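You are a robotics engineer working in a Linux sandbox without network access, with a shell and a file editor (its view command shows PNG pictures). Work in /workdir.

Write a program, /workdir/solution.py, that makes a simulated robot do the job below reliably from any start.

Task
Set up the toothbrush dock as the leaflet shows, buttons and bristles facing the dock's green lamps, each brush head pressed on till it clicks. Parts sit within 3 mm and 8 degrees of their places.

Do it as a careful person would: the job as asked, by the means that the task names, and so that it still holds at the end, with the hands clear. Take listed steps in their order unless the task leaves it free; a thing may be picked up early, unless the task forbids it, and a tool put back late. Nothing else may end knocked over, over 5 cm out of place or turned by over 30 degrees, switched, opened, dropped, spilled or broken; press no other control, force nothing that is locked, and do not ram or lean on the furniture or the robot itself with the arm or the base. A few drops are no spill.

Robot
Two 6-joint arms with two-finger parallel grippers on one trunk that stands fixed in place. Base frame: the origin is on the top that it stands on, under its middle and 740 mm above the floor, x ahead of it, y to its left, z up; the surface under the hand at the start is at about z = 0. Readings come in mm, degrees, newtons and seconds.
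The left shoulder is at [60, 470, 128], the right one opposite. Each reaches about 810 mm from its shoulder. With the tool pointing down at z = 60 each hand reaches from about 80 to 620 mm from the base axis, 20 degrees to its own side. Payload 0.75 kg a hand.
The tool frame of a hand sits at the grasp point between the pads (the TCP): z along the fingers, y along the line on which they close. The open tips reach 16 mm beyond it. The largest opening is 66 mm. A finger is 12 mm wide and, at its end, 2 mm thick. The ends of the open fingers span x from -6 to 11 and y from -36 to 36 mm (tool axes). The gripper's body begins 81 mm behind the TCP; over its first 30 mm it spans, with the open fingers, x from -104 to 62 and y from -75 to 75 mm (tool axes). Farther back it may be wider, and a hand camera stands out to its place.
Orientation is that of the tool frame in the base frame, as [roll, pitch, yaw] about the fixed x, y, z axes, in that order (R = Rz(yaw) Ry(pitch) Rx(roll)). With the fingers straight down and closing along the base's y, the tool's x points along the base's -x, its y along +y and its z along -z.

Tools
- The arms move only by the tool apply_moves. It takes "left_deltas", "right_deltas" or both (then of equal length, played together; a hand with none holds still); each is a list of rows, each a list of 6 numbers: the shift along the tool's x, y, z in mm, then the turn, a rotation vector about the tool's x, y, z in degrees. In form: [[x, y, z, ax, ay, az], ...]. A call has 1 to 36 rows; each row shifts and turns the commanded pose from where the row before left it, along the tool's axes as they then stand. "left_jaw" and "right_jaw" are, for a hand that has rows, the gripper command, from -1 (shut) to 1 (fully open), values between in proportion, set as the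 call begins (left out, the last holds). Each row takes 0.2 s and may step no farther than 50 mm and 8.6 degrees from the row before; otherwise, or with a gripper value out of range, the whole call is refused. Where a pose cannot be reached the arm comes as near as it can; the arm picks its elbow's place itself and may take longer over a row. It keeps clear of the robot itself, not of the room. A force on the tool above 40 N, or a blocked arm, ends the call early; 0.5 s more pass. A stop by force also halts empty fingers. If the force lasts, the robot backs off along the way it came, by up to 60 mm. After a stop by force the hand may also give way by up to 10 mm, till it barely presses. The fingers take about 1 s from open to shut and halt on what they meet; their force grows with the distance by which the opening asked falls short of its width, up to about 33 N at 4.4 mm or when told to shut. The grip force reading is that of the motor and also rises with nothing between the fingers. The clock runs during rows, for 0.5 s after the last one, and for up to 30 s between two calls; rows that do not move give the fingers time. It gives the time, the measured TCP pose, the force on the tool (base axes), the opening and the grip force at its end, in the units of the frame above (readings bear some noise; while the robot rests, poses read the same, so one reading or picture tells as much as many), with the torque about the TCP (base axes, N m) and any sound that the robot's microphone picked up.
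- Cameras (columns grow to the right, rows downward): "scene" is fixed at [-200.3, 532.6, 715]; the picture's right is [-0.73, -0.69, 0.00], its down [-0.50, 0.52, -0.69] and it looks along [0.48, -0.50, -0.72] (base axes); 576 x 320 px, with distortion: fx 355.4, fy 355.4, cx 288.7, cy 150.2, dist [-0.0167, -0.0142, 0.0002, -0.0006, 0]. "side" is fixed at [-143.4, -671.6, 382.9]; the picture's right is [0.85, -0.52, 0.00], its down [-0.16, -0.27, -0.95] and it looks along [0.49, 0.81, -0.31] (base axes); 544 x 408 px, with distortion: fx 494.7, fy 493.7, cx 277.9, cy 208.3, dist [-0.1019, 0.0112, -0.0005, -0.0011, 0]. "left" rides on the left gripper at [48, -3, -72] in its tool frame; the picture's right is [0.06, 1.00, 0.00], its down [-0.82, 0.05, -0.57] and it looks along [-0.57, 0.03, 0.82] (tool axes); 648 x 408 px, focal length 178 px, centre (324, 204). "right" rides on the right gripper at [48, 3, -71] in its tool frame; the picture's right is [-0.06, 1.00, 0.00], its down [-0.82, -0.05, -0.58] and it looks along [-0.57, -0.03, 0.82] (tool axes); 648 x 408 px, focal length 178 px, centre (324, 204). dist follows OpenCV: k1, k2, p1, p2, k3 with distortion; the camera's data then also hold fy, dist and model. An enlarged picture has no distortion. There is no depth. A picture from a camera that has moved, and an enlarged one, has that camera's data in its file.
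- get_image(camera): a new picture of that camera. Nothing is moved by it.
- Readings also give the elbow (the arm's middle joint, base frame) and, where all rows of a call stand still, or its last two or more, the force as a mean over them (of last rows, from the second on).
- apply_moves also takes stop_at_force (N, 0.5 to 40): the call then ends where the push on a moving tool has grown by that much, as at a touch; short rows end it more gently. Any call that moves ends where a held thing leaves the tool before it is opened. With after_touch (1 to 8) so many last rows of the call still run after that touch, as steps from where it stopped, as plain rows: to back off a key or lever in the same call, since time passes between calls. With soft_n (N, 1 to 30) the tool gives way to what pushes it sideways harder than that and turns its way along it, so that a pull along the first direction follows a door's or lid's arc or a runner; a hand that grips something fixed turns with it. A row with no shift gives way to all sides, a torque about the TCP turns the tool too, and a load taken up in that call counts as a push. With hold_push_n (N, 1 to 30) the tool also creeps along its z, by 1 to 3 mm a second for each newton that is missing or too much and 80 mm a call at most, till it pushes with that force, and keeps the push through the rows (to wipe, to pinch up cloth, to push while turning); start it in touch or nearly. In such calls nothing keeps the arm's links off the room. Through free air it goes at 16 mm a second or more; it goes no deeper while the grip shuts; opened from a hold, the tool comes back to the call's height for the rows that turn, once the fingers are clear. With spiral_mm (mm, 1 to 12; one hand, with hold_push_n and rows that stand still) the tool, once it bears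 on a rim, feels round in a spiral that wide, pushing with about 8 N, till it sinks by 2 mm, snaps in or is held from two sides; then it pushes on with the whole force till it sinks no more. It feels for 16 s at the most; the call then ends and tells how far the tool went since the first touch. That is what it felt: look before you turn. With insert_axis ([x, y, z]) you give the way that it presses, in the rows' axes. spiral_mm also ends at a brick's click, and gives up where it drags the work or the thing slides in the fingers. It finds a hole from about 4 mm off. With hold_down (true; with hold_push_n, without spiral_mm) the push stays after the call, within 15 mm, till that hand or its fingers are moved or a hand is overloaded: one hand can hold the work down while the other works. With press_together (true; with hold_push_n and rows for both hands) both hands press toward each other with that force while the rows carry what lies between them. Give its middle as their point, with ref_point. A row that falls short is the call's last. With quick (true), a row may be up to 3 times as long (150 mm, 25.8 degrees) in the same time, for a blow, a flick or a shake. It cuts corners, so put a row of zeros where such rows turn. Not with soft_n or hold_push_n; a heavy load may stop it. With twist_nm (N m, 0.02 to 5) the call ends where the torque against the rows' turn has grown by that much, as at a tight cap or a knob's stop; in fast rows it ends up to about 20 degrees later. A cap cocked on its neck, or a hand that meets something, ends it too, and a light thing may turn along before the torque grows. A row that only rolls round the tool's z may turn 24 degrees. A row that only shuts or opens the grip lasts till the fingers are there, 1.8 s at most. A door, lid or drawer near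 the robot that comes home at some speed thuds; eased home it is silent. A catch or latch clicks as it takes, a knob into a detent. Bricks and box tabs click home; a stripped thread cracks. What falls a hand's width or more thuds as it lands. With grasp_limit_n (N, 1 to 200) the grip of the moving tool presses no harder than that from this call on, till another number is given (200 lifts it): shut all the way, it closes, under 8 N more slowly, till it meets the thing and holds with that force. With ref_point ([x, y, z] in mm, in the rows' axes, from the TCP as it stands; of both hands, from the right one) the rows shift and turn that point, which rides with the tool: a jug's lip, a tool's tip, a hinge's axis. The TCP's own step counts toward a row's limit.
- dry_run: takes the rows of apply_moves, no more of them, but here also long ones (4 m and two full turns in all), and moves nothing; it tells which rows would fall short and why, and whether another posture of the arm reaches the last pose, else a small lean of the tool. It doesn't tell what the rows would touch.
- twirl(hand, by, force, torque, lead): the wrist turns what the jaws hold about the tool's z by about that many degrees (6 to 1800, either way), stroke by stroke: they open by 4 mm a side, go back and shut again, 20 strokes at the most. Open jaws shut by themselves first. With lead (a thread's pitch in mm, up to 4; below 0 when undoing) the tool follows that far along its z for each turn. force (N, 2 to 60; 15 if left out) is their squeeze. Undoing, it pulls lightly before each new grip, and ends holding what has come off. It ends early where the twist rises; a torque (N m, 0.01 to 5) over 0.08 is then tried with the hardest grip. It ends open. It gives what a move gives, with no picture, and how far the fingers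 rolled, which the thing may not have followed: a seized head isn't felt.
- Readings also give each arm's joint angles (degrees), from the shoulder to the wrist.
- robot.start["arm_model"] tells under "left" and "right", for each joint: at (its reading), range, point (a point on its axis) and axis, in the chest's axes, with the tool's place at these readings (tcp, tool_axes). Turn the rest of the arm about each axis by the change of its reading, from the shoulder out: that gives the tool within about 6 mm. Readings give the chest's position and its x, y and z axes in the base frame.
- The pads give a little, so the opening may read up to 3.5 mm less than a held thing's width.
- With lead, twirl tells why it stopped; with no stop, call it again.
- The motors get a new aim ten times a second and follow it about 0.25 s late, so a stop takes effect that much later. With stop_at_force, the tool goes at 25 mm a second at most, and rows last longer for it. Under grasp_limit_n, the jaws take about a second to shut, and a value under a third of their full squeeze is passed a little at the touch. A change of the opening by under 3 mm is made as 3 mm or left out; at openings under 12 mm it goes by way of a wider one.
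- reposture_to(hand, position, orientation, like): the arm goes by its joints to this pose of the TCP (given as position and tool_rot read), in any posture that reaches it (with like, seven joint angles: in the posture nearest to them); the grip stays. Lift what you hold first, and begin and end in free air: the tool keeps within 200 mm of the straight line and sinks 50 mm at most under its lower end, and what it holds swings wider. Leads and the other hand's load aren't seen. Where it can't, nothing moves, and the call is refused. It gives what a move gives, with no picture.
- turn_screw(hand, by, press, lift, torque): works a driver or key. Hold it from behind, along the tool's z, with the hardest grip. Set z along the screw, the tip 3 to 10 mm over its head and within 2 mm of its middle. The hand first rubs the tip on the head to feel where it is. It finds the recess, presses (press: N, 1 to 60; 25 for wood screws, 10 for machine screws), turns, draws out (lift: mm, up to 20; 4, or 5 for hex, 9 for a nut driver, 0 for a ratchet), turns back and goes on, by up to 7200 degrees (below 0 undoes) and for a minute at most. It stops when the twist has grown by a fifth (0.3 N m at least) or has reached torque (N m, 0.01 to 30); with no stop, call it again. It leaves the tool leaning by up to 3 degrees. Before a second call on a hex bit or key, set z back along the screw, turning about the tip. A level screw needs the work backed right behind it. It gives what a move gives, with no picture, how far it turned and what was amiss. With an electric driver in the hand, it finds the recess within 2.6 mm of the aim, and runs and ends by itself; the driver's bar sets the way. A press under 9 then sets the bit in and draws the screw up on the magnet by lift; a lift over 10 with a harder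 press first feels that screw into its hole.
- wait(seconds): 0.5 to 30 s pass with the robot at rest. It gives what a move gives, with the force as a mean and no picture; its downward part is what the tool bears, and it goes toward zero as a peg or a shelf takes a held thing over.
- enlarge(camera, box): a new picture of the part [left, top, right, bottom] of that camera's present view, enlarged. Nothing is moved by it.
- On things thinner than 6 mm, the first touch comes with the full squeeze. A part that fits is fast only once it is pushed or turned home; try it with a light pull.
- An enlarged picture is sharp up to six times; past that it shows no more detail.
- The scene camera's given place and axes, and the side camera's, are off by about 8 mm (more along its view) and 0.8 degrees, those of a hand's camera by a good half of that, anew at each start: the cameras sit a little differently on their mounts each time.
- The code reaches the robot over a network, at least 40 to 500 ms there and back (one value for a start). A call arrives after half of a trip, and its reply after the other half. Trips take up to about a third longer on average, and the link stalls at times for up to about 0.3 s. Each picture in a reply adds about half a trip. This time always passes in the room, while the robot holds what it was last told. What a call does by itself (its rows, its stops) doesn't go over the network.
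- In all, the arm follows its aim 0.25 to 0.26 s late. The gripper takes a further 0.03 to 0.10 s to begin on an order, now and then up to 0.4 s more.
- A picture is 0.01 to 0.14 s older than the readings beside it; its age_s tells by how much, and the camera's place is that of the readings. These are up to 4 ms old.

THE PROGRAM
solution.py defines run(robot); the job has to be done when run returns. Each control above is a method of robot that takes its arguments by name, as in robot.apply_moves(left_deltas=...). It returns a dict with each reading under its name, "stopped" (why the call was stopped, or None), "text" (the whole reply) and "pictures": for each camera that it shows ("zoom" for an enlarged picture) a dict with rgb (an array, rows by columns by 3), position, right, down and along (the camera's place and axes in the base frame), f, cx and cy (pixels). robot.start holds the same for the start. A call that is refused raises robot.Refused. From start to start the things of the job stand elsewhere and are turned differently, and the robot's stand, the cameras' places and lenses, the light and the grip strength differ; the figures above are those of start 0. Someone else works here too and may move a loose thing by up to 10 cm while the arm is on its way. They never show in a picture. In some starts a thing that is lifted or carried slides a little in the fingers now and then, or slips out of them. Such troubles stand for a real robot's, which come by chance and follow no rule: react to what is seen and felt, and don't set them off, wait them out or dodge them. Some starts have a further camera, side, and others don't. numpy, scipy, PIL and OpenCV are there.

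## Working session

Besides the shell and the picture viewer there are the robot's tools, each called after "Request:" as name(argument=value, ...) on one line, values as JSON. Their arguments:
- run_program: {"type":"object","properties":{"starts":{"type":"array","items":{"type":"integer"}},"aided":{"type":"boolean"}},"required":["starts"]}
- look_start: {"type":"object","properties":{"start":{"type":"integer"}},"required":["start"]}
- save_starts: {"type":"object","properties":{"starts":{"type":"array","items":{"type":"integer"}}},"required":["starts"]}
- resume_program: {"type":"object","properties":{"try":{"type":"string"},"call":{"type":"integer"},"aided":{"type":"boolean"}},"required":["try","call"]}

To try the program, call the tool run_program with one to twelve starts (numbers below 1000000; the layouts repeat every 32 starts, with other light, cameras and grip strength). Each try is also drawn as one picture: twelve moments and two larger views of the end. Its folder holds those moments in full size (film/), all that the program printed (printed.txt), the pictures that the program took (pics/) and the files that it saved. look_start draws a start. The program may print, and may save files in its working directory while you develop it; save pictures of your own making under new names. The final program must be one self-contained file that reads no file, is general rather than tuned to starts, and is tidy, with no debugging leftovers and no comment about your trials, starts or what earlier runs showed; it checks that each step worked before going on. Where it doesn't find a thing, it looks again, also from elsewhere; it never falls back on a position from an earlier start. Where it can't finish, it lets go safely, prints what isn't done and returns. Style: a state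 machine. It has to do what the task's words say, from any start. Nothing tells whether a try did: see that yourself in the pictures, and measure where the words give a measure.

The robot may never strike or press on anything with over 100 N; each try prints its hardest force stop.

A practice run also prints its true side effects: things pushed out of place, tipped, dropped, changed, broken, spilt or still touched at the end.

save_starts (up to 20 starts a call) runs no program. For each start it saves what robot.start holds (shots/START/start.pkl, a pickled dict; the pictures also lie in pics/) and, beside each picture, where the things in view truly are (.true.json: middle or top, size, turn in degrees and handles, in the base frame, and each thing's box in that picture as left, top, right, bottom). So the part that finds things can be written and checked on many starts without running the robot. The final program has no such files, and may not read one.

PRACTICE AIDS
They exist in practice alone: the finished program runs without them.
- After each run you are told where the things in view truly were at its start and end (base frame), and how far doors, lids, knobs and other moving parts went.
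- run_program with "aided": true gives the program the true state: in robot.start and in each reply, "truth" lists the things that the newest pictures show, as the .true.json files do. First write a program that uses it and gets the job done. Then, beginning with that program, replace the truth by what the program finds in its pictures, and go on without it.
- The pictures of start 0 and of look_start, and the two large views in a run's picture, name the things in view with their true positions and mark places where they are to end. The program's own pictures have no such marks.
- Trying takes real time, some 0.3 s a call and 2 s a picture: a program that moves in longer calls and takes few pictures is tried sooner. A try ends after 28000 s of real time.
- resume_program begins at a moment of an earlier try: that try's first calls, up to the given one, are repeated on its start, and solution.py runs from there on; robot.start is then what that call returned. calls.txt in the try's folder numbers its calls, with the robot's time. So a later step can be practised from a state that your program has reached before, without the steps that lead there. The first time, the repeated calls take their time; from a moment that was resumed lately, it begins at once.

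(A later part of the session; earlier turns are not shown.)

```bash
cd /workdir/dev; cat m7_eyes.py
```

```text
from m6_space import *  # BUILD-DROP
# ---------------------------------------------------------------- finding and measuring things

TABLE_COLOUR = np.array([82.4, 63.2, 50.7])   # as it looks where white is neutral
TABLE_AREA = ((-210, 660), (-500, 620))
CLEAR_ROWS = 150                              # the fingers hide what lies below this row of a hand's picture
PANEL = np.array([(x, -14.6, z) for x in (-3.5, 3.5) for z in (56, 66, 76, 86, 109)], float)
FLANKS = np.array([(x, -10.5, z) for x in (-9.5, 9.5) for z in (56, 66, 76, 86, 100)], float)
LAMPS = np.array([(k * POST_PITCH + x, -31, DOCK_TOP) for k in (-1, 0, 1) for x in (-4, 0, 4)], float)
LEAST_SHARE = {"dock": 0.6, "tray": 0.55, "holder": 0.45, "leaflet": 0.3, "handle": 0.5, "ring": 0.6, "head": 0.66}


def table_gain(pic):
    """The gain that gives the table its usual colour, or None if too little of it shows."""
    x, y = mesh(np.arange(-60, 560, 8), np.arange(-420, 460, 8))
    uv = pic.project(np.column_stack([x, y, 0 * x]))
    uv = uv[pic.holds(uv)].astype(int)
    r, g, b = pic.raw[uv[:, 1], uv[:, 0]].T
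    brown = (r > 1.12 * g) & (r > 1.3 * b) & (r > 30)
    return TABLE_COLOUR / np.median([r[brown], g[brown], b[brown]], 1) if brown.sum() > 150 else None


def silhouette(pic, corners):
    """The pixels covered by the hull of some points."""
    mask = np.zeros(pic.raw.shape[:2], np.uint8)
    local = carry(inv(pic.camera), corners)
    pairs = (local[:, None] + np.linspace(0, 1, 9)[:, None, None, None] * (local[None] - local[:, None])).reshape(-1, 3)
    ahead = local if local[:, 2].min() > 8 else pairs[pairs[:, 2] > 8]
    if len(ahead) > 2:
        uv = np.clip(pic.centre + pic.f * ahead[:, :2] / ahead[:, 2:], -5000, 5000)
        cv2.fillConvexPoly(mask, cv2.convexHull(uv.round().astype(np.int32)), 1)
    return mask > 0


def open_view(pic, things, rods):
    """The pixels that show neither the fingers nor one of these things and rods."""
    hulls = [carry(pic.arm.tool_at(pic.q), finger_hull(pic.opening, side)) for side in (-1, 1)]
    hulls += [carry(thing.T, thing.shape.corners) for thing in things]
    hulls += [np.vstack([end + around(r, (-20, 20), 10) for end in (a, b)]) for a, b, r in rods]
    hidden = np.any([silhouette(pic, hull) for hull in hulls], 0)
    return cv2.dilate(hidden.astype(np.uint8), np.ones((3, 3), np.uint8)) == 0


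class Evidence:
    """Where in some pictures the colour of a thing shows."""

    def __init__(self, pics, thing, known=(), cargo=()):
        self.thing, self.maps = thing, []
        for pic in pics:
            like = cv2.blur(search_likeness(pic.rgb, thing.stuff), (2, 2))
            seen = open_view(pic, known, pic.robot_rods if thing.stuff in (BLACK, SLATE) else ())
            for stuff in {piece.stuff for piece in cargo}:
                seen &= search_likeness(pic.rgb, stuff) < np.maximum(like, 0.5)
            self.maps.append((pic, np.pad(like * seen, 1), np.pad(seen, 1)))

    def _sample(self, points):
        for pic, like, seen in self.maps:
            u, v = np.moveaxis(np.clip(pic.project(points) + 1.5, 0, pic.size + 1).astype(int), -1, 0)
            yield like[v, u], seen[v, u]

    def scores(self, poses):
        """Each picture's vote on each pose: up to 0.6 where colour fills the thing and ends with it, 0 where nothing shows."""
        inner = [(like - 0.4 * seen).mean(-1) for like, seen in self._sample(carry(poses, self.thing.inner))]
        outer = [like.mean(-1) for like, _ in self._sample(carry(poses, self.thing.outer))]
        return np.array(inner) - 0.6 * np.array(outer)

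    def best(self, poses, count=3, apart=35.0):
        """The likeliest of these poses, well apart from each other, with their scores."""
        found = []
        if len(poses):
            scores = np.concatenate([self.scores(poses[k:k + 4000]).sum(0) for k in range(0, len(poses), 4000)])
            middles = carry(poses, self.thing.middle[None])[:, 0]
            while len(found) < count and scores.max() > 0.08:
                k = scores.argmax()
                found.append((float(scores[k]), poses[k]))
                scores[np.linalg.norm(middles - middles[k], axis=1) < apart] = -1
        return found

    def spread_over(self, rest, area, step, yaws):
        """Poses all over an area, in one way of resting, where the thing's colour shows at all."""
        x, y = mesh(np.arange(*area[0], step), np.arange(*area[1], step))
        middle = carry(rest, self.thing.inner).mean(0)
        nearby = np.column_stack([x, y, 0 * x + middle[2]])[:, None] + around(0.3 * self.thing.size[1], [0], 4)
        shows = np.max([like.mean(-1) for like, _ in self._sample(nearby)], 0)
        rows = np.argsort(-shows)[:min((shows > 0.3).sum(), 60000 // len(yaws))]
        turns = pose(R=spin(2, np.asarray(yaws, float))) @ shifted(rest, middle * (-1, -1, 0))
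        return shifted(turns[None], np.column_stack([x, y, 0 * x])[rows, None]).reshape(-1, 4, 4)


def search_likeness(rgb, stuff):
    """Likeness in a picture whose brightness is known from the table."""
    top = rgb.max(-1)
    brightness = {WHITE: ramp(top, 105, 140), WOOD: ramp(top, 90, 115), SLATE: ramp(top, 45, 65) * ramp(top, 175, 145), BLACK: ramp(top, 80, 55)}
    return (likeness(rgb, stuff) * brightness.get(stuff, 1.0)).astype(np.float32)


def guesses(evidence, area=TABLE_AREA):
    """The likeliest poses of a thing that stands on the table or has fallen over."""
    thing, all_round = evidence.thing, np.arange(0, 360, 10)
    if thing.kind == "leaflet":
        return evidence.best(evidence.spread_over(EYE, ((380, 800), (-400, 500)), 12, np.arange(-126, -52, 4)), apart=70)
    if thing.kind == "ring":
        return evidence.best(evidence.spread_over(EYE, area, 3, [0]))
    if thing.kind not in ("handle", "head"):
        return evidence.best(evidence.spread_over(EYE, area, 7, np.arange(0, 180, 6)))
    lying = pose((0, 0, thing.size[0] / 2), spin(0, -90.0))
    return evidence.best(np.concatenate([evidence.spread_over(EYE, area, 4, [0]), evidence.spread_over(lying, area, 6, all_round)]), 4)


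def loose_spread(T, across, yaw, up=0.5, lean=0.3):
    """Covariance, in a thing's axes, of a doubt that is given along and about the table's axes, at the thing's origin."""
    return moved_spread(pose(R=T[:3, :3].T), spread_of(across, across, up, lean, lean, yaw))


def levelled(thing, T, cov):
    """A prior pose and its covariance, with the height and lean put right for a thing that stands on something known."""
    if thing.level is None:
        return T, cov
    free = np.array([1, 1, 0, 0, 0, 1])
    return upright(*T[:2, 3], thing.level, yaw_of(T)), cov * np.outer(free, free) + spread_of(0.5, 0.5, 0.9, 0.6, 0.6, 0)


def spins_of(thing):
    """Turns about its axis from which to begin the fit of a thing that may have spun."""
    return pose(R=spin(2, np.array([0.0, -14, 14, -30, 30, -50, 50] if thing.kind == "head" else [0.0])))


def better(near, far):
    """The fit near the expected pose, unless the one from a wider search is clearly better."""
    return far if far and (not near or far.merit > near.merit + 0.04) else near


class Eyes:
    def __init__(self, robot, arms, things):
        self.robot, self.things = robot, things
        self.calibration = Calibration(arms)
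        self.lens = {arm.side: Picture(robot.start["pictures"][arm.side]) for arm in arms}
        self.gain = {side: table_gain(lens) for side, lens in self.lens.items()}

    def known(self, but=None):
        return [thing for thing in self.things if thing.T is not None and thing is not but]

    def picture(self, arm, points=None, pad=6.0):
        """The whole view of a hand's camera, or the part of it that holds these points."""
        if points is None:
            reply = self.robot.get_image(camera=arm.side)
        else:
            lens = self.lens[arm.side]
            lens.camera = arm.camera_at(arm.q)
            uv = np.clip(lens.project(points), 0, lens.size)
            size = lens.size * np.clip(((np.ptp(uv, axis=0) + 2 * pad) / lens.size).max(), 1 / 6, 1)
            corner = np.clip((uv.min(0) + uv.max(0) - size) / 2, 0, lens.size - size)
            reply = self.robot.enlarge(camera=arm.side, box=[float(v) for v in (*corner, *(corner + size))])
        arm.listen(reply)
        pic = Picture(reply["pictures"][arm.side if points is None else "zoom"])
        pic.arm, pic.opening, pic.q = arm, arm.opening, ik(arm.side, pic.given @ inv(CAMERA_MOUNT[arm.side]))
        pic.camera = arm.camera_at(pic.q)
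        pic.robot_rods = [rod for other in self.calibration.arms for rod in arm_rods(other)[:3 if other is arm else 5]]
        gain = table_gain(pic) if points is None else None
        self.gain[arm.side] = self.gain[arm.side] if gain is None else gain
        if self.gain[arm.side] is not None:
            pic.rgb = pic.raw * self.gain[arm.side].astype(np.float32)
        if arm.load:
            arm.load.put(arm.tool_at(pic.q) @ arm.in_hand)
        return pic

    def in_the_way(self, eye, thing, T):
        """The shapes and poses of things that may stand between an eye and this thing."""
        sight, found = carry(T, thing.middle) - eye, []
        for other in self.known(but=thing):
            offset = carry(other.T, other.middle) - eye
            gap = np.linalg.norm(offset - sight * np.clip(offset @ sight / (sight @ sight), 0, 1))
            if gap < (np.linalg.norm(other.size) + np.linalg.norm(thing.size)) / 2 and other not in thing.riders:
                found.append((other.shape, other.T))
        return found

    def shows(self, arm, q, thing, focus=None):
        """How many points of a thing's outline the camera would see from a posture, past the fingers and their load."""
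        lens, tool = self.lens[arm.side], arm.tool_at(q)
        lens.camera = arm.camera_at(q)
        others = [(shape, T) for shape, T in self.in_the_way(lens.camera[:3, 3], thing, thing.T) if shape is not arm.load.shape]
        uv = sight_lines(lens, thing.whole, thing.T, others + [(arm.load.shape, tool @ arm.in_hand), (finger_cover(arm.opening), tool)])[0]
        box = lens.project(carry(thing.T, thing.shape.corners if focus is None else focus))
        return int(((uv > box.min(0)) & (uv < box.max(0))).all(1).sum())

    def fit(self, pics, thing, T, cov, starts=(EYE,)):
        """The best fit of a thing's outline from one or more starting turns; None if it is poor."""
        pic = pics[0]
        others = self.in_the_way(pic.camera[:3, 3], thing, T) + [(finger_cover(pic.opening), pic.arm.tool_at(pic.q))]
        fit = best_fit(pics, thing.whole, [(T @ start, moved_spread(pose(R=start[:3, :3].T), cov)) for start in starts], others)
        trace_fit(pics, thing, T, cov, others, fit, starts)  # DEV
        return fit if fit.share >= LEAST_SHARE[thing.kind] and fit.count >= 20 else None

    def measure(self, arm, thing, cov, focus=None):
        """Whether a thing is about where it was last seen; if so, it takes the place at which this camera sees it."""
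        pic = self.picture(arm, carry(thing.T, thing.shape.corners if focus is None else focus), 10.0)
        T, cov = levelled(thing, thing.T, cov + self.calibration.doubt(arm, pic.q, thing.T, thing.mark, thing.last_view))
        fit = self.fit([pic], thing, T, cov)
        if not fit or fit.share < 0.85 and thing.kind == "head":
            fit = better(fit, self.fit([pic], thing, *levelled(thing, T, 5 * cov), spins_of(thing)))
        if fit:
            thing.put(fit.T)
            thing.mark, thing.last_view = None, (arm, pic.q)
        return fit is not None

    def measure_load(self, arm):
        """Whether the part shows in the fingers; if so, the arm learns how it sits there, since it may have slid."""
        part = arm.load
        pad = pose(carry(inv(arm.in_hand), PAD), inv(arm.in_hand)[:3, :3])
        pic = self.picture(arm, carry(part.T, part.shape.corners), 14.0)
        fit = self.fit([pic], part, part.T, moved_spread(pad, spread_of(1.0, 0.5, 1.0, 0.7, 1.3, 1.3)))
        slides = [pad @ step_of((0, 0, 0, 0, tilt, 0)) @ inv(pad) for tilt in (-13, 13)] + list(spins_of(part))
        fit = better(fit, self.fit([pic], part, part.T, moved_spread(pad, spread_of(4, 1, 4, 2, 6, 5)), slides))
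        if fit:
            part.put(fit.T)
            arm.in_hand = inv(arm.tool_at(pic.q)) @ fit.T
        return fit is not None

    def identify(self, arm, thing, T, cov, mark=None):
        """Fits a thing of which only the rough place is known: the fit, the picture, and how surely its front is known (0 to 1)."""
        cov = cov + self.calibration.doubt(arm, arm.q, T, mark)
        reach = 2.5 * np.sqrt(np.linalg.eigvalsh(cov[:3, :3]).max())
        pic = self.picture(arm, carry(T, thing.bounds(reach / 2)))
        places = [EYE]
        if reach > 10 and thing.kind != "leaflet":
            places.append(inv(T) @ self._centred(pic, thing, T, reach))
            cov = cov * min(1.0, (25 / reach) ** 2) + loose_spread(T, 2, 2 * (thing.kind != "ring"), min(reach / 5, 8), min(reach / 25, 1.5))
        turns = pose(R=spin(2, np.arange(0.0, 360, {"head": 60, "handle": 180, "dock": 180}.get(thing.kind, 360))))
        fit = self.fit([pic], thing, T, cov + spread_of(0, 0, 0, 0, 0, 18 * (thing.kind == "head")), [place @ turn for place in places for turn in turns])
        if fit and thing.kind == "handle":
            turn = self._panel_turn(pic, fit.T)
            faced = turn is not None and self.fit([pic], thing, fit.T @ turn, spread_of(1.5, 1.5, 1.0, 0.5, 0.5, 6))
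            return (faced, pic, max(-unit(carry(inv(faced.T), pic.camera[:3, 3])[:2])[1], 0.01)) if faced else (fit, pic, 0.0)
        if fit and thing.kind == "dock" and likeness(pic.colours(pic.project(carry(fit.T, LAMPS))), LAMP).mean() < 0.25:
            fit = None
        return fit, pic, 1.0

    def _centred(self, pic, thing, T, reach):
        """The pose near T at which the thing's colour best fills its outline."""
        yaws = (-12, -8, -4, 0, 4, 8, 12) if thing.kind != "ring" and (thing.size[0] > 100 or lean_of(T) > 40) else [0]
        x, y, yaw = mesh(*[np.linspace(-reach, reach, 21)] * 2, yaws)
        middle = carry(T, thing.middle)
        poses = shifted(turned_about(T, middle, spin(2, yaw)), np.column_stack([x, y, 0 * x]))
        scores = Evidence([pic], thing).scores(poses)[0]
        good = scores > scores.max() - 0.02
        return shifted(turned_about(T, middle, spin(2, yaw[good].mean())), (x[good].mean(), y[good].mean(), 0))

    @staticmethod
    def _panel_turn(pic, T):
        """The turn of a handle that puts its white panel where white shows; None if the panel is out of sight."""
        turns = pose(R=spin(2, np.arange(0.0, 360, 4)))
        points = carry(T @ turns, np.vstack([PANEL, FLANKS]))
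        facing = -((T @ turns)[:, :3, 1] * unit(pic.camera[:3, 3] - points.mean(1))).sum(1)
        rgb = pic.colours(pic.project(points))
        white = ramp(saturation(rgb), 0.2, 0.1) * ramp(rgb.min(-1), 60, 100)
        score = (white[:, :len(PANEL)].mean(1) - 0.6 * white[:, len(PANEL):].mean(1)) * ramp(facing, 0.1, 0.25)
        score = gaussian_filter1d(score, 2, mode="wrap")
        return turns[score.argmax()] if score.max() > 0.35 else None

    def find_fingers(self, arm, pics):
        """Sets where the camera sits on the hand from pictures of the fingers."""
        place, cov, found = EYE, spread_of(4.5, 3, 4.8, 0.3, 0.3, 0.3), False
        for pic in pics:
            pic.camera = CAMERA_MOUNT[arm.side]
            fit = fit_pose([pic], finger_shape(pic.opening), place, cov, rounds=6)
            trace("fingers", arm.side, six(fit.T), fit.share)  # DEV
            if fit.share > 0.6:
                place, cov, found = fit.T, np.linalg.inv(np.linalg.inv(cov) + fit.info / 4), True
        arm.eye = inv(place) @ CAMERA_MOUNT[arm.side]
        return found

    def viewpoints(self, space, thing, T, facing=None, fresh=False):
        """Joint angles from which an arm sees the whole thing, the best first."""
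        arm, lens, dice = space.arm, self.lens[space.arm.side], np.random.default_rng(len(self.calibration.sightings))
        middle, count = carry(T, thing.middle), 5000
        places = np.column_stack([middle[:2] + dice.normal(size=(count, 2)) * 170, dice.uniform(max(space.floor + 45, 120), 350, count)])
        turns = tool_down(dice.uniform(-180, 180, count), dice.uniform(-28, 32, count)) @ spin(0, dice.uniform(-12, 12, count))
        q = arm.joints_for(pose(places, turns))
        q = q[(joint_room(q) > 5) & (np.abs(places[:, 1]) < 540)]
        cameras = arm.camera_at(q)
        local = carry(inv(cameras), carry(T, thing.inner if thing.kind == "leaflet" else thing.bounds(10)))
        uv = lens.centre + lens.f * local[..., :2] / np.maximum(local[..., 2:], 1)
        outside = ((uv < (60, 8)) | (uv > (lens.size[0] - 60, CLEAR_ROWS))).any(-1).mean(-1)
        sight = cameras[:, :3, 3] - middle
        slope = unit(sight)[:, 2]
        cost = 12 * outside + np.linalg.norm(sight, axis=1) / 130 + 4 * ramp(slope, 0.75, 0.35) + np.linalg.norm((q - arm.goal) * JOINT_COST, axis=1) / 130
        if facing is not None:
            cost -= 5 * np.minimum(unit(sight) @ facing, 0.5) + 5 * np.minimum(unit(sight[:, :2]) @ facing[:2], 0.9)
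        earlier = [seen[1] for seen in self.calibration.sightings if seen[0] is arm]
        if fresh and earlier:
            cost -= np.linalg.norm((q[:, None] - np.array(earlier)) * (1, 1, 1, 1.5, 1.5, 0.5), axis=2).min(1) / 25
        rows = np.argsort(cost)[:120]
        rows = rows[(outside[rows] < 0.55) & (space.gaps(q[rows], arm.opening, load_balls(arm)).min(1) > 22)][:25] if len(rows) else rows
        points = carry(T, thing.inner) + 2 * UP
        for row in rows:
            eye = cameras[row, :3, 3]
            hidden = np.zeros(len(points), bool)
            for shape, place in self.in_the_way(eye, thing, T):
                hidden |= shape.cover.blocks(carry(inv(place), eye), carry(inv(place), points), 0.0)
            cost[row] += 6 * hidden.mean()
        return q[rows[np.argsort(cost[rows])]]


def load_balls(arm):
    """Balls that fill what the hand holds, in the tool's frame."""
    if not arm.load:
        return np.zeros((0, 4))
    return np.vstack([np.column_stack([carry(arm.in_hand @ offset, piece.balls[:, :3]), piece.balls[:, 3]]) for piece, offset in arm.load.pieces])
```

```bash
cd /workdir/dev; sed -n 284,296p m8_job.py; cat m3_edge.py m4_parts.py
```

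```text
        for T in self.candidates(thing, views):
            arm = self.inspect(thing, T, self.arms_near(T))
            if arm:
                holder = thing.holder
                in_holder = holder and holder.T is not None and np.linalg.norm((holder.T @ np.array(holder.slots) - thing.T)[:, :3, 3], axis=1).min() < 7
                thing.rests_on, level = (holder, holder.slots[0][2, 3]) if in_holder else (None, 0.0)
                thing.level = level if abs(thing.T[2, 3] - level) < 3.5 and lean_of(thing.T) < 3 else None
                for step in self.steps:
                    if step.part is thing and step.on_base:
                        self.judge(step, arm)
                return

    def remeasure(self, arm, thing, cov, focus=None):
from m2_shape import *  # BUILD-DROP
from scipy.ndimage import gaussian_filter1d  # BUILD-TOP
# ---------------------------------------------------------------- pictures and edge fitting

HUES = {WOOD: (37, 5, 0.28), PINK: (-15, 16, 0.22), TEAL: (178, 16, 0.3), YELLOW: (49, 7, 0.52),   # hue, its range, least vividness
        GREEN: (125, 22, 0.36), ORANGE: (22, 7, 0.62), LAMP: (150, 22, 0.2)}
EDGE_BIAS = 1.9       # pixels; neighbouring edge points err together, so each counts for little
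MOST_SURPRISE = 7.0   # standard deviations by which a fit may lie off its guess


class Picture:
    """A picture, white-balanced, with its camera's pose in whatever frame the things in it are sought."""

    def __init__(self, data):
        self.rgb = self.raw = np.asarray(data["rgb"], np.float32)
        self.f, self.centre = float(data["f"]), np.array([data["cx"], data["cy"]]) - 0.5
        self.size = np.array(self.raw.shape[1::-1])
        u, _, vt = np.linalg.svd(np.column_stack([data["right"], data["down"], data["along"]]))
        self.given = pose(data["position"], u @ vt)
        self.camera = self.given
        self.arm, self.q, self.opening = None, None, None   # the arm that took it, as it then stood

    def project(self, points):
        c = carry(inv(self.camera), points)
        return self.centre + self.f * c[..., :2] / np.maximum(c[..., 2:], 1.0)

    def rays(self, uv):
        uv = (np.atleast_2d(uv) - self.centre) / self.f
        return unit(np.column_stack([uv, np.ones(len(uv))])) @ self.camera[:3, :3].T

    def at_height(self, uv, z):
        d = self.rays(uv)
        return self.camera[:3, 3] + d * ((z - self.camera[2, 3]) / np.minimum(d[:, 2], -1e-3))[:, None]

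    def holds(self, uv, border=2):
        return ((uv > border) & (uv < self.size - 1 - border)).all(-1)

    def colours(self, uv):
        uv = np.asarray(uv, np.float32)
        return cv2.remap(self.rgb, uv[..., 0], uv[..., 1], cv2.INTER_LINEAR, borderMode=cv2.BORDER_REPLICATE)


def saturation(rgb):
    return np.ptp(rgb, axis=-1) / (rgb.max(-1) + 12)


def vividness(rgb):
    """Saturation that stays high where a bright colour is washed out by glare."""
    return np.ptp(rgb, axis=-1) / np.minimum(rgb.max(-1) + 12, 165)


def hue_match(rgb, stuff):
    r, g, b = np.moveaxis(rgb, -1, 0)
    middle, width, _ = HUES[stuff]
    return ramp(np.abs(wrap(np.degrees(np.arctan2(np.sqrt(3) * (g - b), 2 * r - g - b)) - middle)), width + 8, width)


def likeness(rgb, stuff):
    """How well colours fit a stuff, from 0 to 1."""
    top, sat = rgb.max(-1), saturation(rgb)
    if stuff not in HUES:
        warm = (rgb[..., 0] - rgb[..., 2]) / (top + 12)
        if stuff == WHITE:
            return ramp(sat, 0.36, 0.2) * ramp(top, 50, 90)
        if stuff == SHADED:
            return ramp(sat, 0.36, 0.2) * ramp(top, 15, 35)
        if stuff == BLACK:
            return ramp(warm, 0.3, 0.14) * ramp(top, 150, 100) * ramp(sat, 0.45, 0.3)
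        if stuff == STEEL:
            return ramp(sat, 0.6, 0.4)
        return ramp(warm, 0.16, 0.04) * ramp(sat, 0.42, 0.3)
    weakest = HUES[stuff][2]
    return hue_match(rgb, stuff) * ramp(vividness(rgb), weakest - 0.12, weakest)


def find_edges(pic, uv, normal, stuff, reach, keep=3):
    """The best few edges along each normal: their offsets in pixels and their merits."""
    offsets = np.arange(-reach - 5, reach + 6)
    along = np.column_stack([-normal[:, 1], normal[:, 0]])
    grid = uv[:, None] + offsets[None, :, None] * normal[:, None]
    profile = np.mean([pic.colours(grid + k * along[:, None]) for k in (-2, -1, 0, 1, 2)], 0)
    slope = gaussian_filter1d(profile, 1.0, axis=1, order=1)
    inside = (np.roll(profile, 2, 1) + np.roll(profile, 3, 1)) / 2
    outside = (np.roll(profile, -2, 1) + np.roll(profile, -3, 1)) / 2
    strength = np.linalg.norm(slope, axis=2)
    merit = 1 - np.exp(-np.maximum(strength - 1.0, 0) / (3 + 0.04 * np.minimum(inside.max(2), outside.max(2))))
    for kind in np.unique(stuff):
        rows = stuff == kind
        a, b = inside[rows], outside[rows]
        fits = likeness(a, kind)
        if kind == WHITE:
            fits *= np.maximum(ramp(a.min(2) - b.min(2), 0, 0.12 * a.min(2) + 8), ramp(saturation(b) - saturation(a), 0.05, 0.2))
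        elif kind == SHADED:
            contrast = np.log((a.mean(2) + 10) / (b.mean(2) + 10))
            fits *= np.maximum(np.maximum(ramp(contrast, 0, 0.15), 0.7 * ramp(-contrast, 0.1, 0.5)), ramp(saturation(b) - saturation(a), 0.05, 0.2))
        elif kind in (BLACK, BUTTON):
            fits = np.maximum(fits * ramp(b.max(2) - a.max(2), -4, 10), ramp(b.max(2) / (a.max(2) + 5), 1.35, 1.8) * ramp(a.max(2), 125, 95))
        elif kind == SLATE:
            fits *= 1 - 0.8 * likeness(b, kind) * ramp(np.abs(a.max(2) - b.max(2)), 70, 35)
        elif kind != STEEL:
            paler = ramp(vividness(a) - vividness(b), 0.02, 0.16)
            fits = hue_match(a, kind) * ramp(vividness(a) / HUES[kind][2], 0.5, 0.8) * np.maximum(paler, 1 - 0.8 * hue_match(b, kind))
        merit[rows] *= fits
    before, after = np.roll(strength, 1, 1), np.roll(strength, -1, 1)
    merit *= (strength >= before) & (strength > after) & (np.abs(offsets) <= reach) & pic.holds(grid, 3)
    best = np.argsort(-merit, 1)[:, :keep]
    fine = offsets + np.clip(0.5 * (before - after) / np.minimum(before - 2 * strength + after, -1e-6), -0.5, 0.5)
    return np.take_along_axis(fine, best, 1), np.take_along_axis(merit, best, 1)


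def sight_lines(pic, shape, T, others=(), margin=1.5):
    """A thing's unhidden outline in a picture: pixels, normals, stuff, and pixels moved per step of its pose."""
    M = inv(pic.camera) @ T
    points, normals, stuff = shape.outline(inv(M)[:3, 3])
    c = carry(M, points)
    uv = pic.centre + pic.f * c[:, :2] / np.maximum(c[:, 2:], 1.0)
    ok = (c[:, 2] > 12) & pic.holds(uv, 4)
    for other, place in others:
        if ok.any():
            back = inv(place)
            ok[ok] = ~other.cover.blocks(carry(back, pic.camera[:3, 3]), carry(back @ T, points[ok]), margin)
    points, normals, stuff, c, uv = points[ok], normals[ok], stuff[ok], c[ok], uv[ok]
    flat = (normals @ M[:3, :3].T)[:, :2]
    scale = pic.f / (c[:, 2] * np.linalg.norm(flat, axis=1))
    return uv, unit(flat), stuff, np.hstack([normals, np.radians(np.cross(points, normals))]) * scale[:, None]


class Fit:
    """A pose found in pictures, the information that the edges gave about it, and the share of outline found."""

    def __init__(self, T, info, share=0.0, count=0, miss=9.0, surprise=0.0):
        self.T, self.info, self.count, self.miss, self.surprise = T, info, count, miss, surprise
        self.share = share if surprise < MOST_SURPRISE else 0.0
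        self.merit = self.share - 0.15 * miss - 0.004 * surprise ** 2


def fit_pose(pics, shape, T, cov, others=(), start=None, rounds=5, margin=1.5):
    """Fits a shape's outline to the edges in pictures, given a prior pose and its covariance in the shape's axes."""
    prior, weight = T, np.linalg.inv(cov)
    T, spread = (T, cov) if start is None else (start, cov / 5)
    fit = Fit(T, np.zeros((6, 6)))
    for turn in range(rounds):
        rows, found, merits = [], [], []
        for pic in pics:
            uv, normal, stuff, J = sight_lines(pic, shape, T, others, margin)
            if len(uv):
                doubt = np.sqrt(np.einsum("ij,jk,ik->i", J, spread, J))
                offsets, merit = find_edges(pic, uv, normal, stuff, int(np.clip(2.5 * np.percentile(doubt, 85) + 3, 4, 70)))
                rows.append(J), found.append(offsets), merits.append(merit)
        if sum(map(len, rows)) < 8:
            return fit
        J, found, merits = np.vstack(rows), np.vstack(found), np.vstack(merits)
        doubt = np.sqrt(np.einsum("ij,jk,ik->i", J, spread, J))
        away, step = six(inv(prior) @ T), np.zeros(6)
        for shrink in (1.5, 1.0, 0.7, 0.5, 0.35, 0.25, 0.17, 0.12):
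            width = np.maximum(doubt * shrink, 0.7)[:, None]
            miss = found - (J @ step)[:, None]
            vote = merits * np.exp(-0.5 * (miss / width) ** 2)
            vote /= vote.sum(1, keepdims=True) + 0.08
            vote /= width ** 2 + EDGE_BIAS ** 2
            info = (J * vote.sum(1, keepdims=True)).T @ J
            step = np.linalg.solve(info + weight, J.T @ (vote * found).sum(1) - weight @ away)
        T = T @ step_of(step)
        miss = np.where(merits > 0.15, np.abs(found - (J @ step)[:, None]), 99).min(1)
        good, away = miss < 1.5, six(inv(prior) @ T)
        fit = Fit(T, info, good.mean(), good.sum(), np.sqrt(np.mean(miss[good] ** 2)) if good.any() else 9.0, np.sqrt(away @ weight @ away))
        spread = spread * 0.12
        if turn >= 1 and np.percentile(doubt, 85) < 6 and np.abs(J @ step).max() < 1.0:
            break
    return fit


def best_fit(pics, shape, priors, others):
    """The best fit from several prior poses; while it is poor, it is begun again from scattered poses."""
    fit, (T, cov) = max(((fit_pose(pics, shape, *prior, others), prior) for prior in priors), key=lambda pair: pair[0].merit)
    steps = np.random.default_rng(0).multivariate_normal(np.zeros(6), cov, 4)
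    for step in np.vstack([steps, -steps]):
        if fit.share > 0.88:
            break
        fit = max(fit, fit_pose(pics, shape, T, cov, others, T @ step_of(step)), key=lambda fit: fit.merit)
    return fit
from m3_edge import *  # BUILD-DROP
# ---------------------------------------------------------------- the things of the job (mm; buttons, bristles and lamps face -y)

FACING_FRONT = spin(0, 90.0)
DOCK_TOP, POST_PITCH, POST_Y, POST_TOP = 24.0, 60.0, 5.4, 42.0
TRAY_FLOOR = 4.0
SHOULDER_TOP, COLLAR_TOP, SHAFT_TOP = 140.2, 149.3, 175.0
BRUSHES = ((PINK, YELLOW), (BLACK, GREEN), (TEAL, ORANGE))   # handle and ring, from the left as the lamps face you
COLOUR_NAMES = {PINK: "pink", BLACK: "black", TEAL: "teal", YELLOW: "yellow", GREEN: "green", ORANGE: "orange"}


def dock_shape():
    shape = Shape().box((200, 85, 22), (0, 0, DOCK_TOP - 11), WHITE, 4, 6.55)
    for k in (-1, 0, 1):
        shape.patch((15.8, 3.84), pose((k * POST_PITCH, -31, DOCK_TOP + 0.2)), LAMP, 1.5)
    return shape


def tray_shape():
    shape = Shape().box((172, 56, 16), (0, 0, 8), SLATE, 4, 1.0, solid=False).patch((166.7, 50.7), pose((0, 0, 15.55)), WHITE, 4, hollow=True)
    for k in (-1, 0, 1):
        shape.circle(5.45, TRAY_FLOOR, (0, 1), (-1, 0), SLATE, 28, marking=True, frame=pose((k * POST_PITCH, 0, 0)))
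    for k in (-1, 1):
        shape.solid(box_corners((171.4, 1.9, 15.4), (0, k * 26.75, 8))).solid(box_corners((1.9, 55.4, 15.4), (k * 84.75, 0, 8)))
    shape.cover = Shape().solid(box_corners((172, 56, 16), (0, 0, 8)))
    return shape


def handle_shape(colour):
    shape = Shape().turned([(12.0, 0), (13.9, 3), (13.9, 30), (14.0, 60), (13.9, 90), (13.25, 115), (11.85, 139), (10.6, SHOULDER_TOP)], colour, 2.5, 32)
    shape.turned([(6.55, SHOULDER_TOP), (6.55, COLLAR_TOP - 1.1), (5.45, COLLAR_TOP)], WHITE, 1.7)
    shape.turned([(2.04, COLLAR_TOP), (2.04, SHAFT_TOP - 0.6), (1.44, SHAFT_TOP)], STEEL, 1.7, 12)
    shape.box((10.55, 5, 61.5), (0, -12, 81.3), WHITE, 2, 0.8)
    return shape.circle(4.55, 15.1, (0, 1), (1, 0), BUTTON, 16, marking=True, frame=pose((0, 0, 100.3), FACING_FRONT))


def ring_shape(colour):
    shape = Shape().turned([(11.05, 0), (11.5, 0.45), (11.5, 8.55), (11.05, 9)], colour, 1.6, 56)
    shape.bore = radius, low, high = 6.92, 0.85, 8.15
    shape.circle(radius + low, 9, (0, 1), (-1, 1), colour, 40)
    return shape.circle(radius, high, (-1, 1), (-1, 0), colour, 40).circle(radius, low, (-1, 0), (-1, -1), colour, 40)


def head_shape():
    shape = Shape(plain=True).turned([(7.7, 0), (7.7, 6.5), (7.52, 14.5), (6.8, 24.5), (5.73, 35.5), (4.25, 47.5), (3.55, 56.5), (3.6, 65.5)], SHADED, 2)
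    cup = pose((0, 0, 71), FACING_FRONT)
    return shape.turned([(4.4, -3.6), (6.55, -1.5), (6.55, 3.9)], SHADED, 1.3, frame=cup).turned([(6.0, 3.9), (6.0, 11.35)], SHADED, 1.3, frame=cup)


def finger_shape(width):
    """Both fingers in the tool's frame at an opening."""
    shape = Shape()
    for s in (-1, 1):
        y = s * (width / 2 - 0.08)
        front, back, outer = np.array([8.6, y, 16]), np.array([-1.4, y, 16]), np.array([8.6, y + s * 1.75, 16])
        rise_front, rise_back = np.array([0.201, s * 0.448, -1]), np.array([-0.359, s * 0.101, -1])
        shape.line(outer + rise_front, outer + 22 * rise_front, (1, 0, -0.3), (0, s, 1), BLACK, 0.7, marking=True)
        shape.line(front - (0.7, 0, 0), back + (0.7, 0, 0), (0, -s * 0.3, -1), (0, -s, 1), BLACK, 0.4, marking=True)
        shape.line(back + rise_back, back + 40 * rise_back, (1, 0, 0), (-0.3, -s, 0), BLACK, 1.2, marking=True)
    return shape


def finger_hull(width, side):
    return np.array([(x, side * (width / 2 + y), 16 - up) for up in (0, 85)
                     for x in (-1.4 - 0.36 * up, 8.6 + 0.2 * up) for y in (0.1 * up, 1.75 + 0.45 * up)])


def finger_cover(width):
    """What the fingers hide from the hand's camera, in the tool's frame."""
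    return Shape().solid(finger_hull(width, -1)).solid(finger_hull(width, 1))


def balls_along(a, b, radius, count):
    return np.column_stack([np.linspace(a, b, count), np.full(count, radius)])


def around(radius, heights, count):
    a, z = mesh(np.arange(count) * 2 * np.pi / count, heights)
    return np.column_stack([radius * np.cos(a), radius * np.sin(a), z])


def slab_probes(size, z):
    """Points on a flat thing and points just beside it."""
    x, y = mesh(np.linspace(-1, 1, 8) * (size[0] / 2 - 9), np.linspace(-1, 1, 3) * (size[1] / 2 - 9))
    inner = np.column_stack([x, y, 0 * x + z])
    x, y = np.hstack([mesh(np.linspace(-0.85, 0.85, 7), (-1, 1)), mesh((-1, 1), np.linspace(-0.6, 0.6, 4))])
    return inner, np.column_stack([x * (size[0] / 2 + 14), y * (size[1] / 2 + 14), 0 * x + size[2] / 2])


class Thing:
    """Something on the table: how it looks, the room it takes (boxes, rods and balls) and where it is."""

    def __init__(self, name, kind, shape, stuff, size, probes, boxes=None, rods=(), balls=np.zeros((0, 4))):
        self.name, self.kind, self.shape, self.stuff, self.size = name, kind, shape, stuff, np.array(size, float)
        self.inner, self.outer = probes
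        self.middle = self.size * UP / 2
        self.boxes = [(pose(self.middle), self.size / 2)] if boxes is None else boxes
        self.rods, self.balls = rods, balls
        self.T = None          # pose, while it is known
        self.was = None        # its pose before it was lost
        self.level = None      # its height, while it stands upright on something known
        self.rests_on = None   # the thing that carries it, if it isn't the table
        self.riders = {}       # the things that sit fast on it, with their poses in its frame
        self.mark = None       # its number in the calibration
        self.last_view = None  # the arm that last measured it, and its joint angles then
        self.holder = None     # the holder that it comes in
        self.slots = []        # of a holder: where its parts stand

    @property
    def top(self):
        return self.size[2] + (5.0 if self.was is None else self.was[2, 3])

    @property
    def rides(self):
        return self.rests_on is not None and self in self.rests_on.riders

    @property
    def pieces(self):
        return [(self, EYE)] + list(self.riders.items())

    @property
    def whole(self):
        return Stack([(piece.shape, offset) for piece, offset in self.pieces])

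    def bounds(self, margin=0.0):
        """Corners of a box round the thing and its riders."""
        size = np.append(self.size[:2], max(offset[2, 3] + piece.size[2] for piece, offset in self.pieces))
        return box_corners(size + 2 * margin, size * UP / 2)

    def put(self, T):
        for piece, offset in self.pieces:
            piece.T = T @ offset


def make_dock():
    size = (200, 85, DOCK_TOP)
    posts = [((k * POST_PITCH, POST_Y, 20), (k * POST_PITCH, POST_Y, POST_TOP - 4.5), 4.5) for k in (-1, 0, 1)]
    return Thing("dock", "dock", dock_shape(), WHITE, size, slab_probes(size, DOCK_TOP), rods=posts)


def make_tray():
    size = (172, 56, 16)
    x, y = mesh(np.linspace(-78, 78, 9), (-20, 0, 20))
    walls = [(pose((0, k * 26.8, 8)), np.array([86, 1.2, 8])) for k in (-1, 1)] + [(pose((k * 84.8, 0, 8)), np.array([1.2, 28, 8])) for k in (-1, 1)]
    return Thing("drip tray", "tray", tray_shape(), SLATE, size, slab_probes(size, 8), walls, balls=np.column_stack([x, y, 0 * x + 8, 0 * x + 8]))


def make_handle(colour):
    probes = around(3, np.linspace(22, 130, 8), 2), np.vstack([around(26, (40, 85, 125), 6), around(4, (-22, 172), 3)])
    return Thing(COLOUR_NAMES[colour] + " handle", "handle", handle_shape(colour), colour, (28, 28, SHAFT_TOP), probes, [],
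                 [((0, 0, 14), (0, 0, 128), 14), ((0, 0, 140), (0, 0, 170), 5)], balls_along((0, 0, 14), (0, 0, 130), 14, 8))


def make_ring(colour):
    return Thing(COLOUR_NAMES[colour] + " ring", "ring", ring_shape(colour), colour, (23, 23, 9), (around(9.2, [6], 10), around(21, [4], 10)), [],
                 [((0, 0, -2), (0, 0, -1), 11.5)], np.column_stack([around(7, [4.5], 6), np.full(6, 4.5)]))


def make_head(number):
    probes = around(1, np.linspace(5, 70, 9), 2), np.vstack([around(18, (10, 35, 60), 6), around(3, (-13, 90), 3)])
    return Thing(f"brush head {number}", "head", head_shape(), WHITE, (15.4, 15.4, 77.5), probes, [],
                 [((0, 0, 8), (0, 0, 61), 7.5), ((0, 0, 70.5), (0, -5, 70.5), 7.5)], balls_along((0, 0, 8), (0, -2, 69.5), 8, 5))


def make_holder(name, size, pitch, level, peg_top=0.0):
    holder = Thing(name, "holder", Shape().box(size, (0, 0, size[2] / 2), WOOD, 4, 1.0), WOOD, size, slab_probes(size, size[2]),
                   rods=[((k * pitch, 0, 0), (k * pitch, 0, peg_top - 2), 2) for k in (-1, 0, 1) if peg_top])
    holder.slots = [pose((k * pitch, 0, level)) for k in (-1, 0, 1)]
    return holder


def make_holders():
    return make_holder("handle block", (200, 56, 24), 65, 5), make_holder("peg board", (170, 50, 12), 55, 12, 28)


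def make_leaflet():
    face = pose((0, -48, 132.5), spin(0, 90 - np.degrees(np.arctan2(96, 265))))
    shape = Shape().patch((420, 282), face, WHITE, 8).solid(np.array([(x, y, z) for x in (-210, 210) for y, z in ((-95, 0), (96, 0), (0, 264))]))
    x, y = mesh(np.linspace(-198, 198, 9), (-130, -90, -30, 40))
    inner = carry(face, np.column_stack([x, y, 0 * x]))
    x, y = np.hstack([mesh(np.linspace(-200, 200, 9), [-162]), mesh((-232, 232), (-135, -115, -95, -70))])
    boxes = [(face @ pose((0, 0, -10)), np.array([210, 141, 10])), (pose((0, 48, 132.5)), np.array([210, 48, 132.5]))]
    return Thing("leaflet", "leaflet", shape, WHITE, (420, 193, 265), (inner, carry(face, np.column_stack([x, y, 0 * x]))), boxes)


def make_pole():
    """The pole between the arms, which is part of the robot."""
    foot, knee = np.array([0.0, 0, 108]), np.array([-156.0, -5, 573])
    shape = Shape().turned([(52, 0), (52, 112)], BLACK, 200, 4).turned([(25, 0), (25, 490)], BLACK, 900, 4, pose(foot, swing(UP, knee - foot)))
    pole = Thing("pole", "pole", shape, BLACK, (330, 104, 580), (None, None), [], [((0, 0, 0), (0, 0, 66), 54), (foot, knee, 28)])
    pole.T = EYE
    return pole
```

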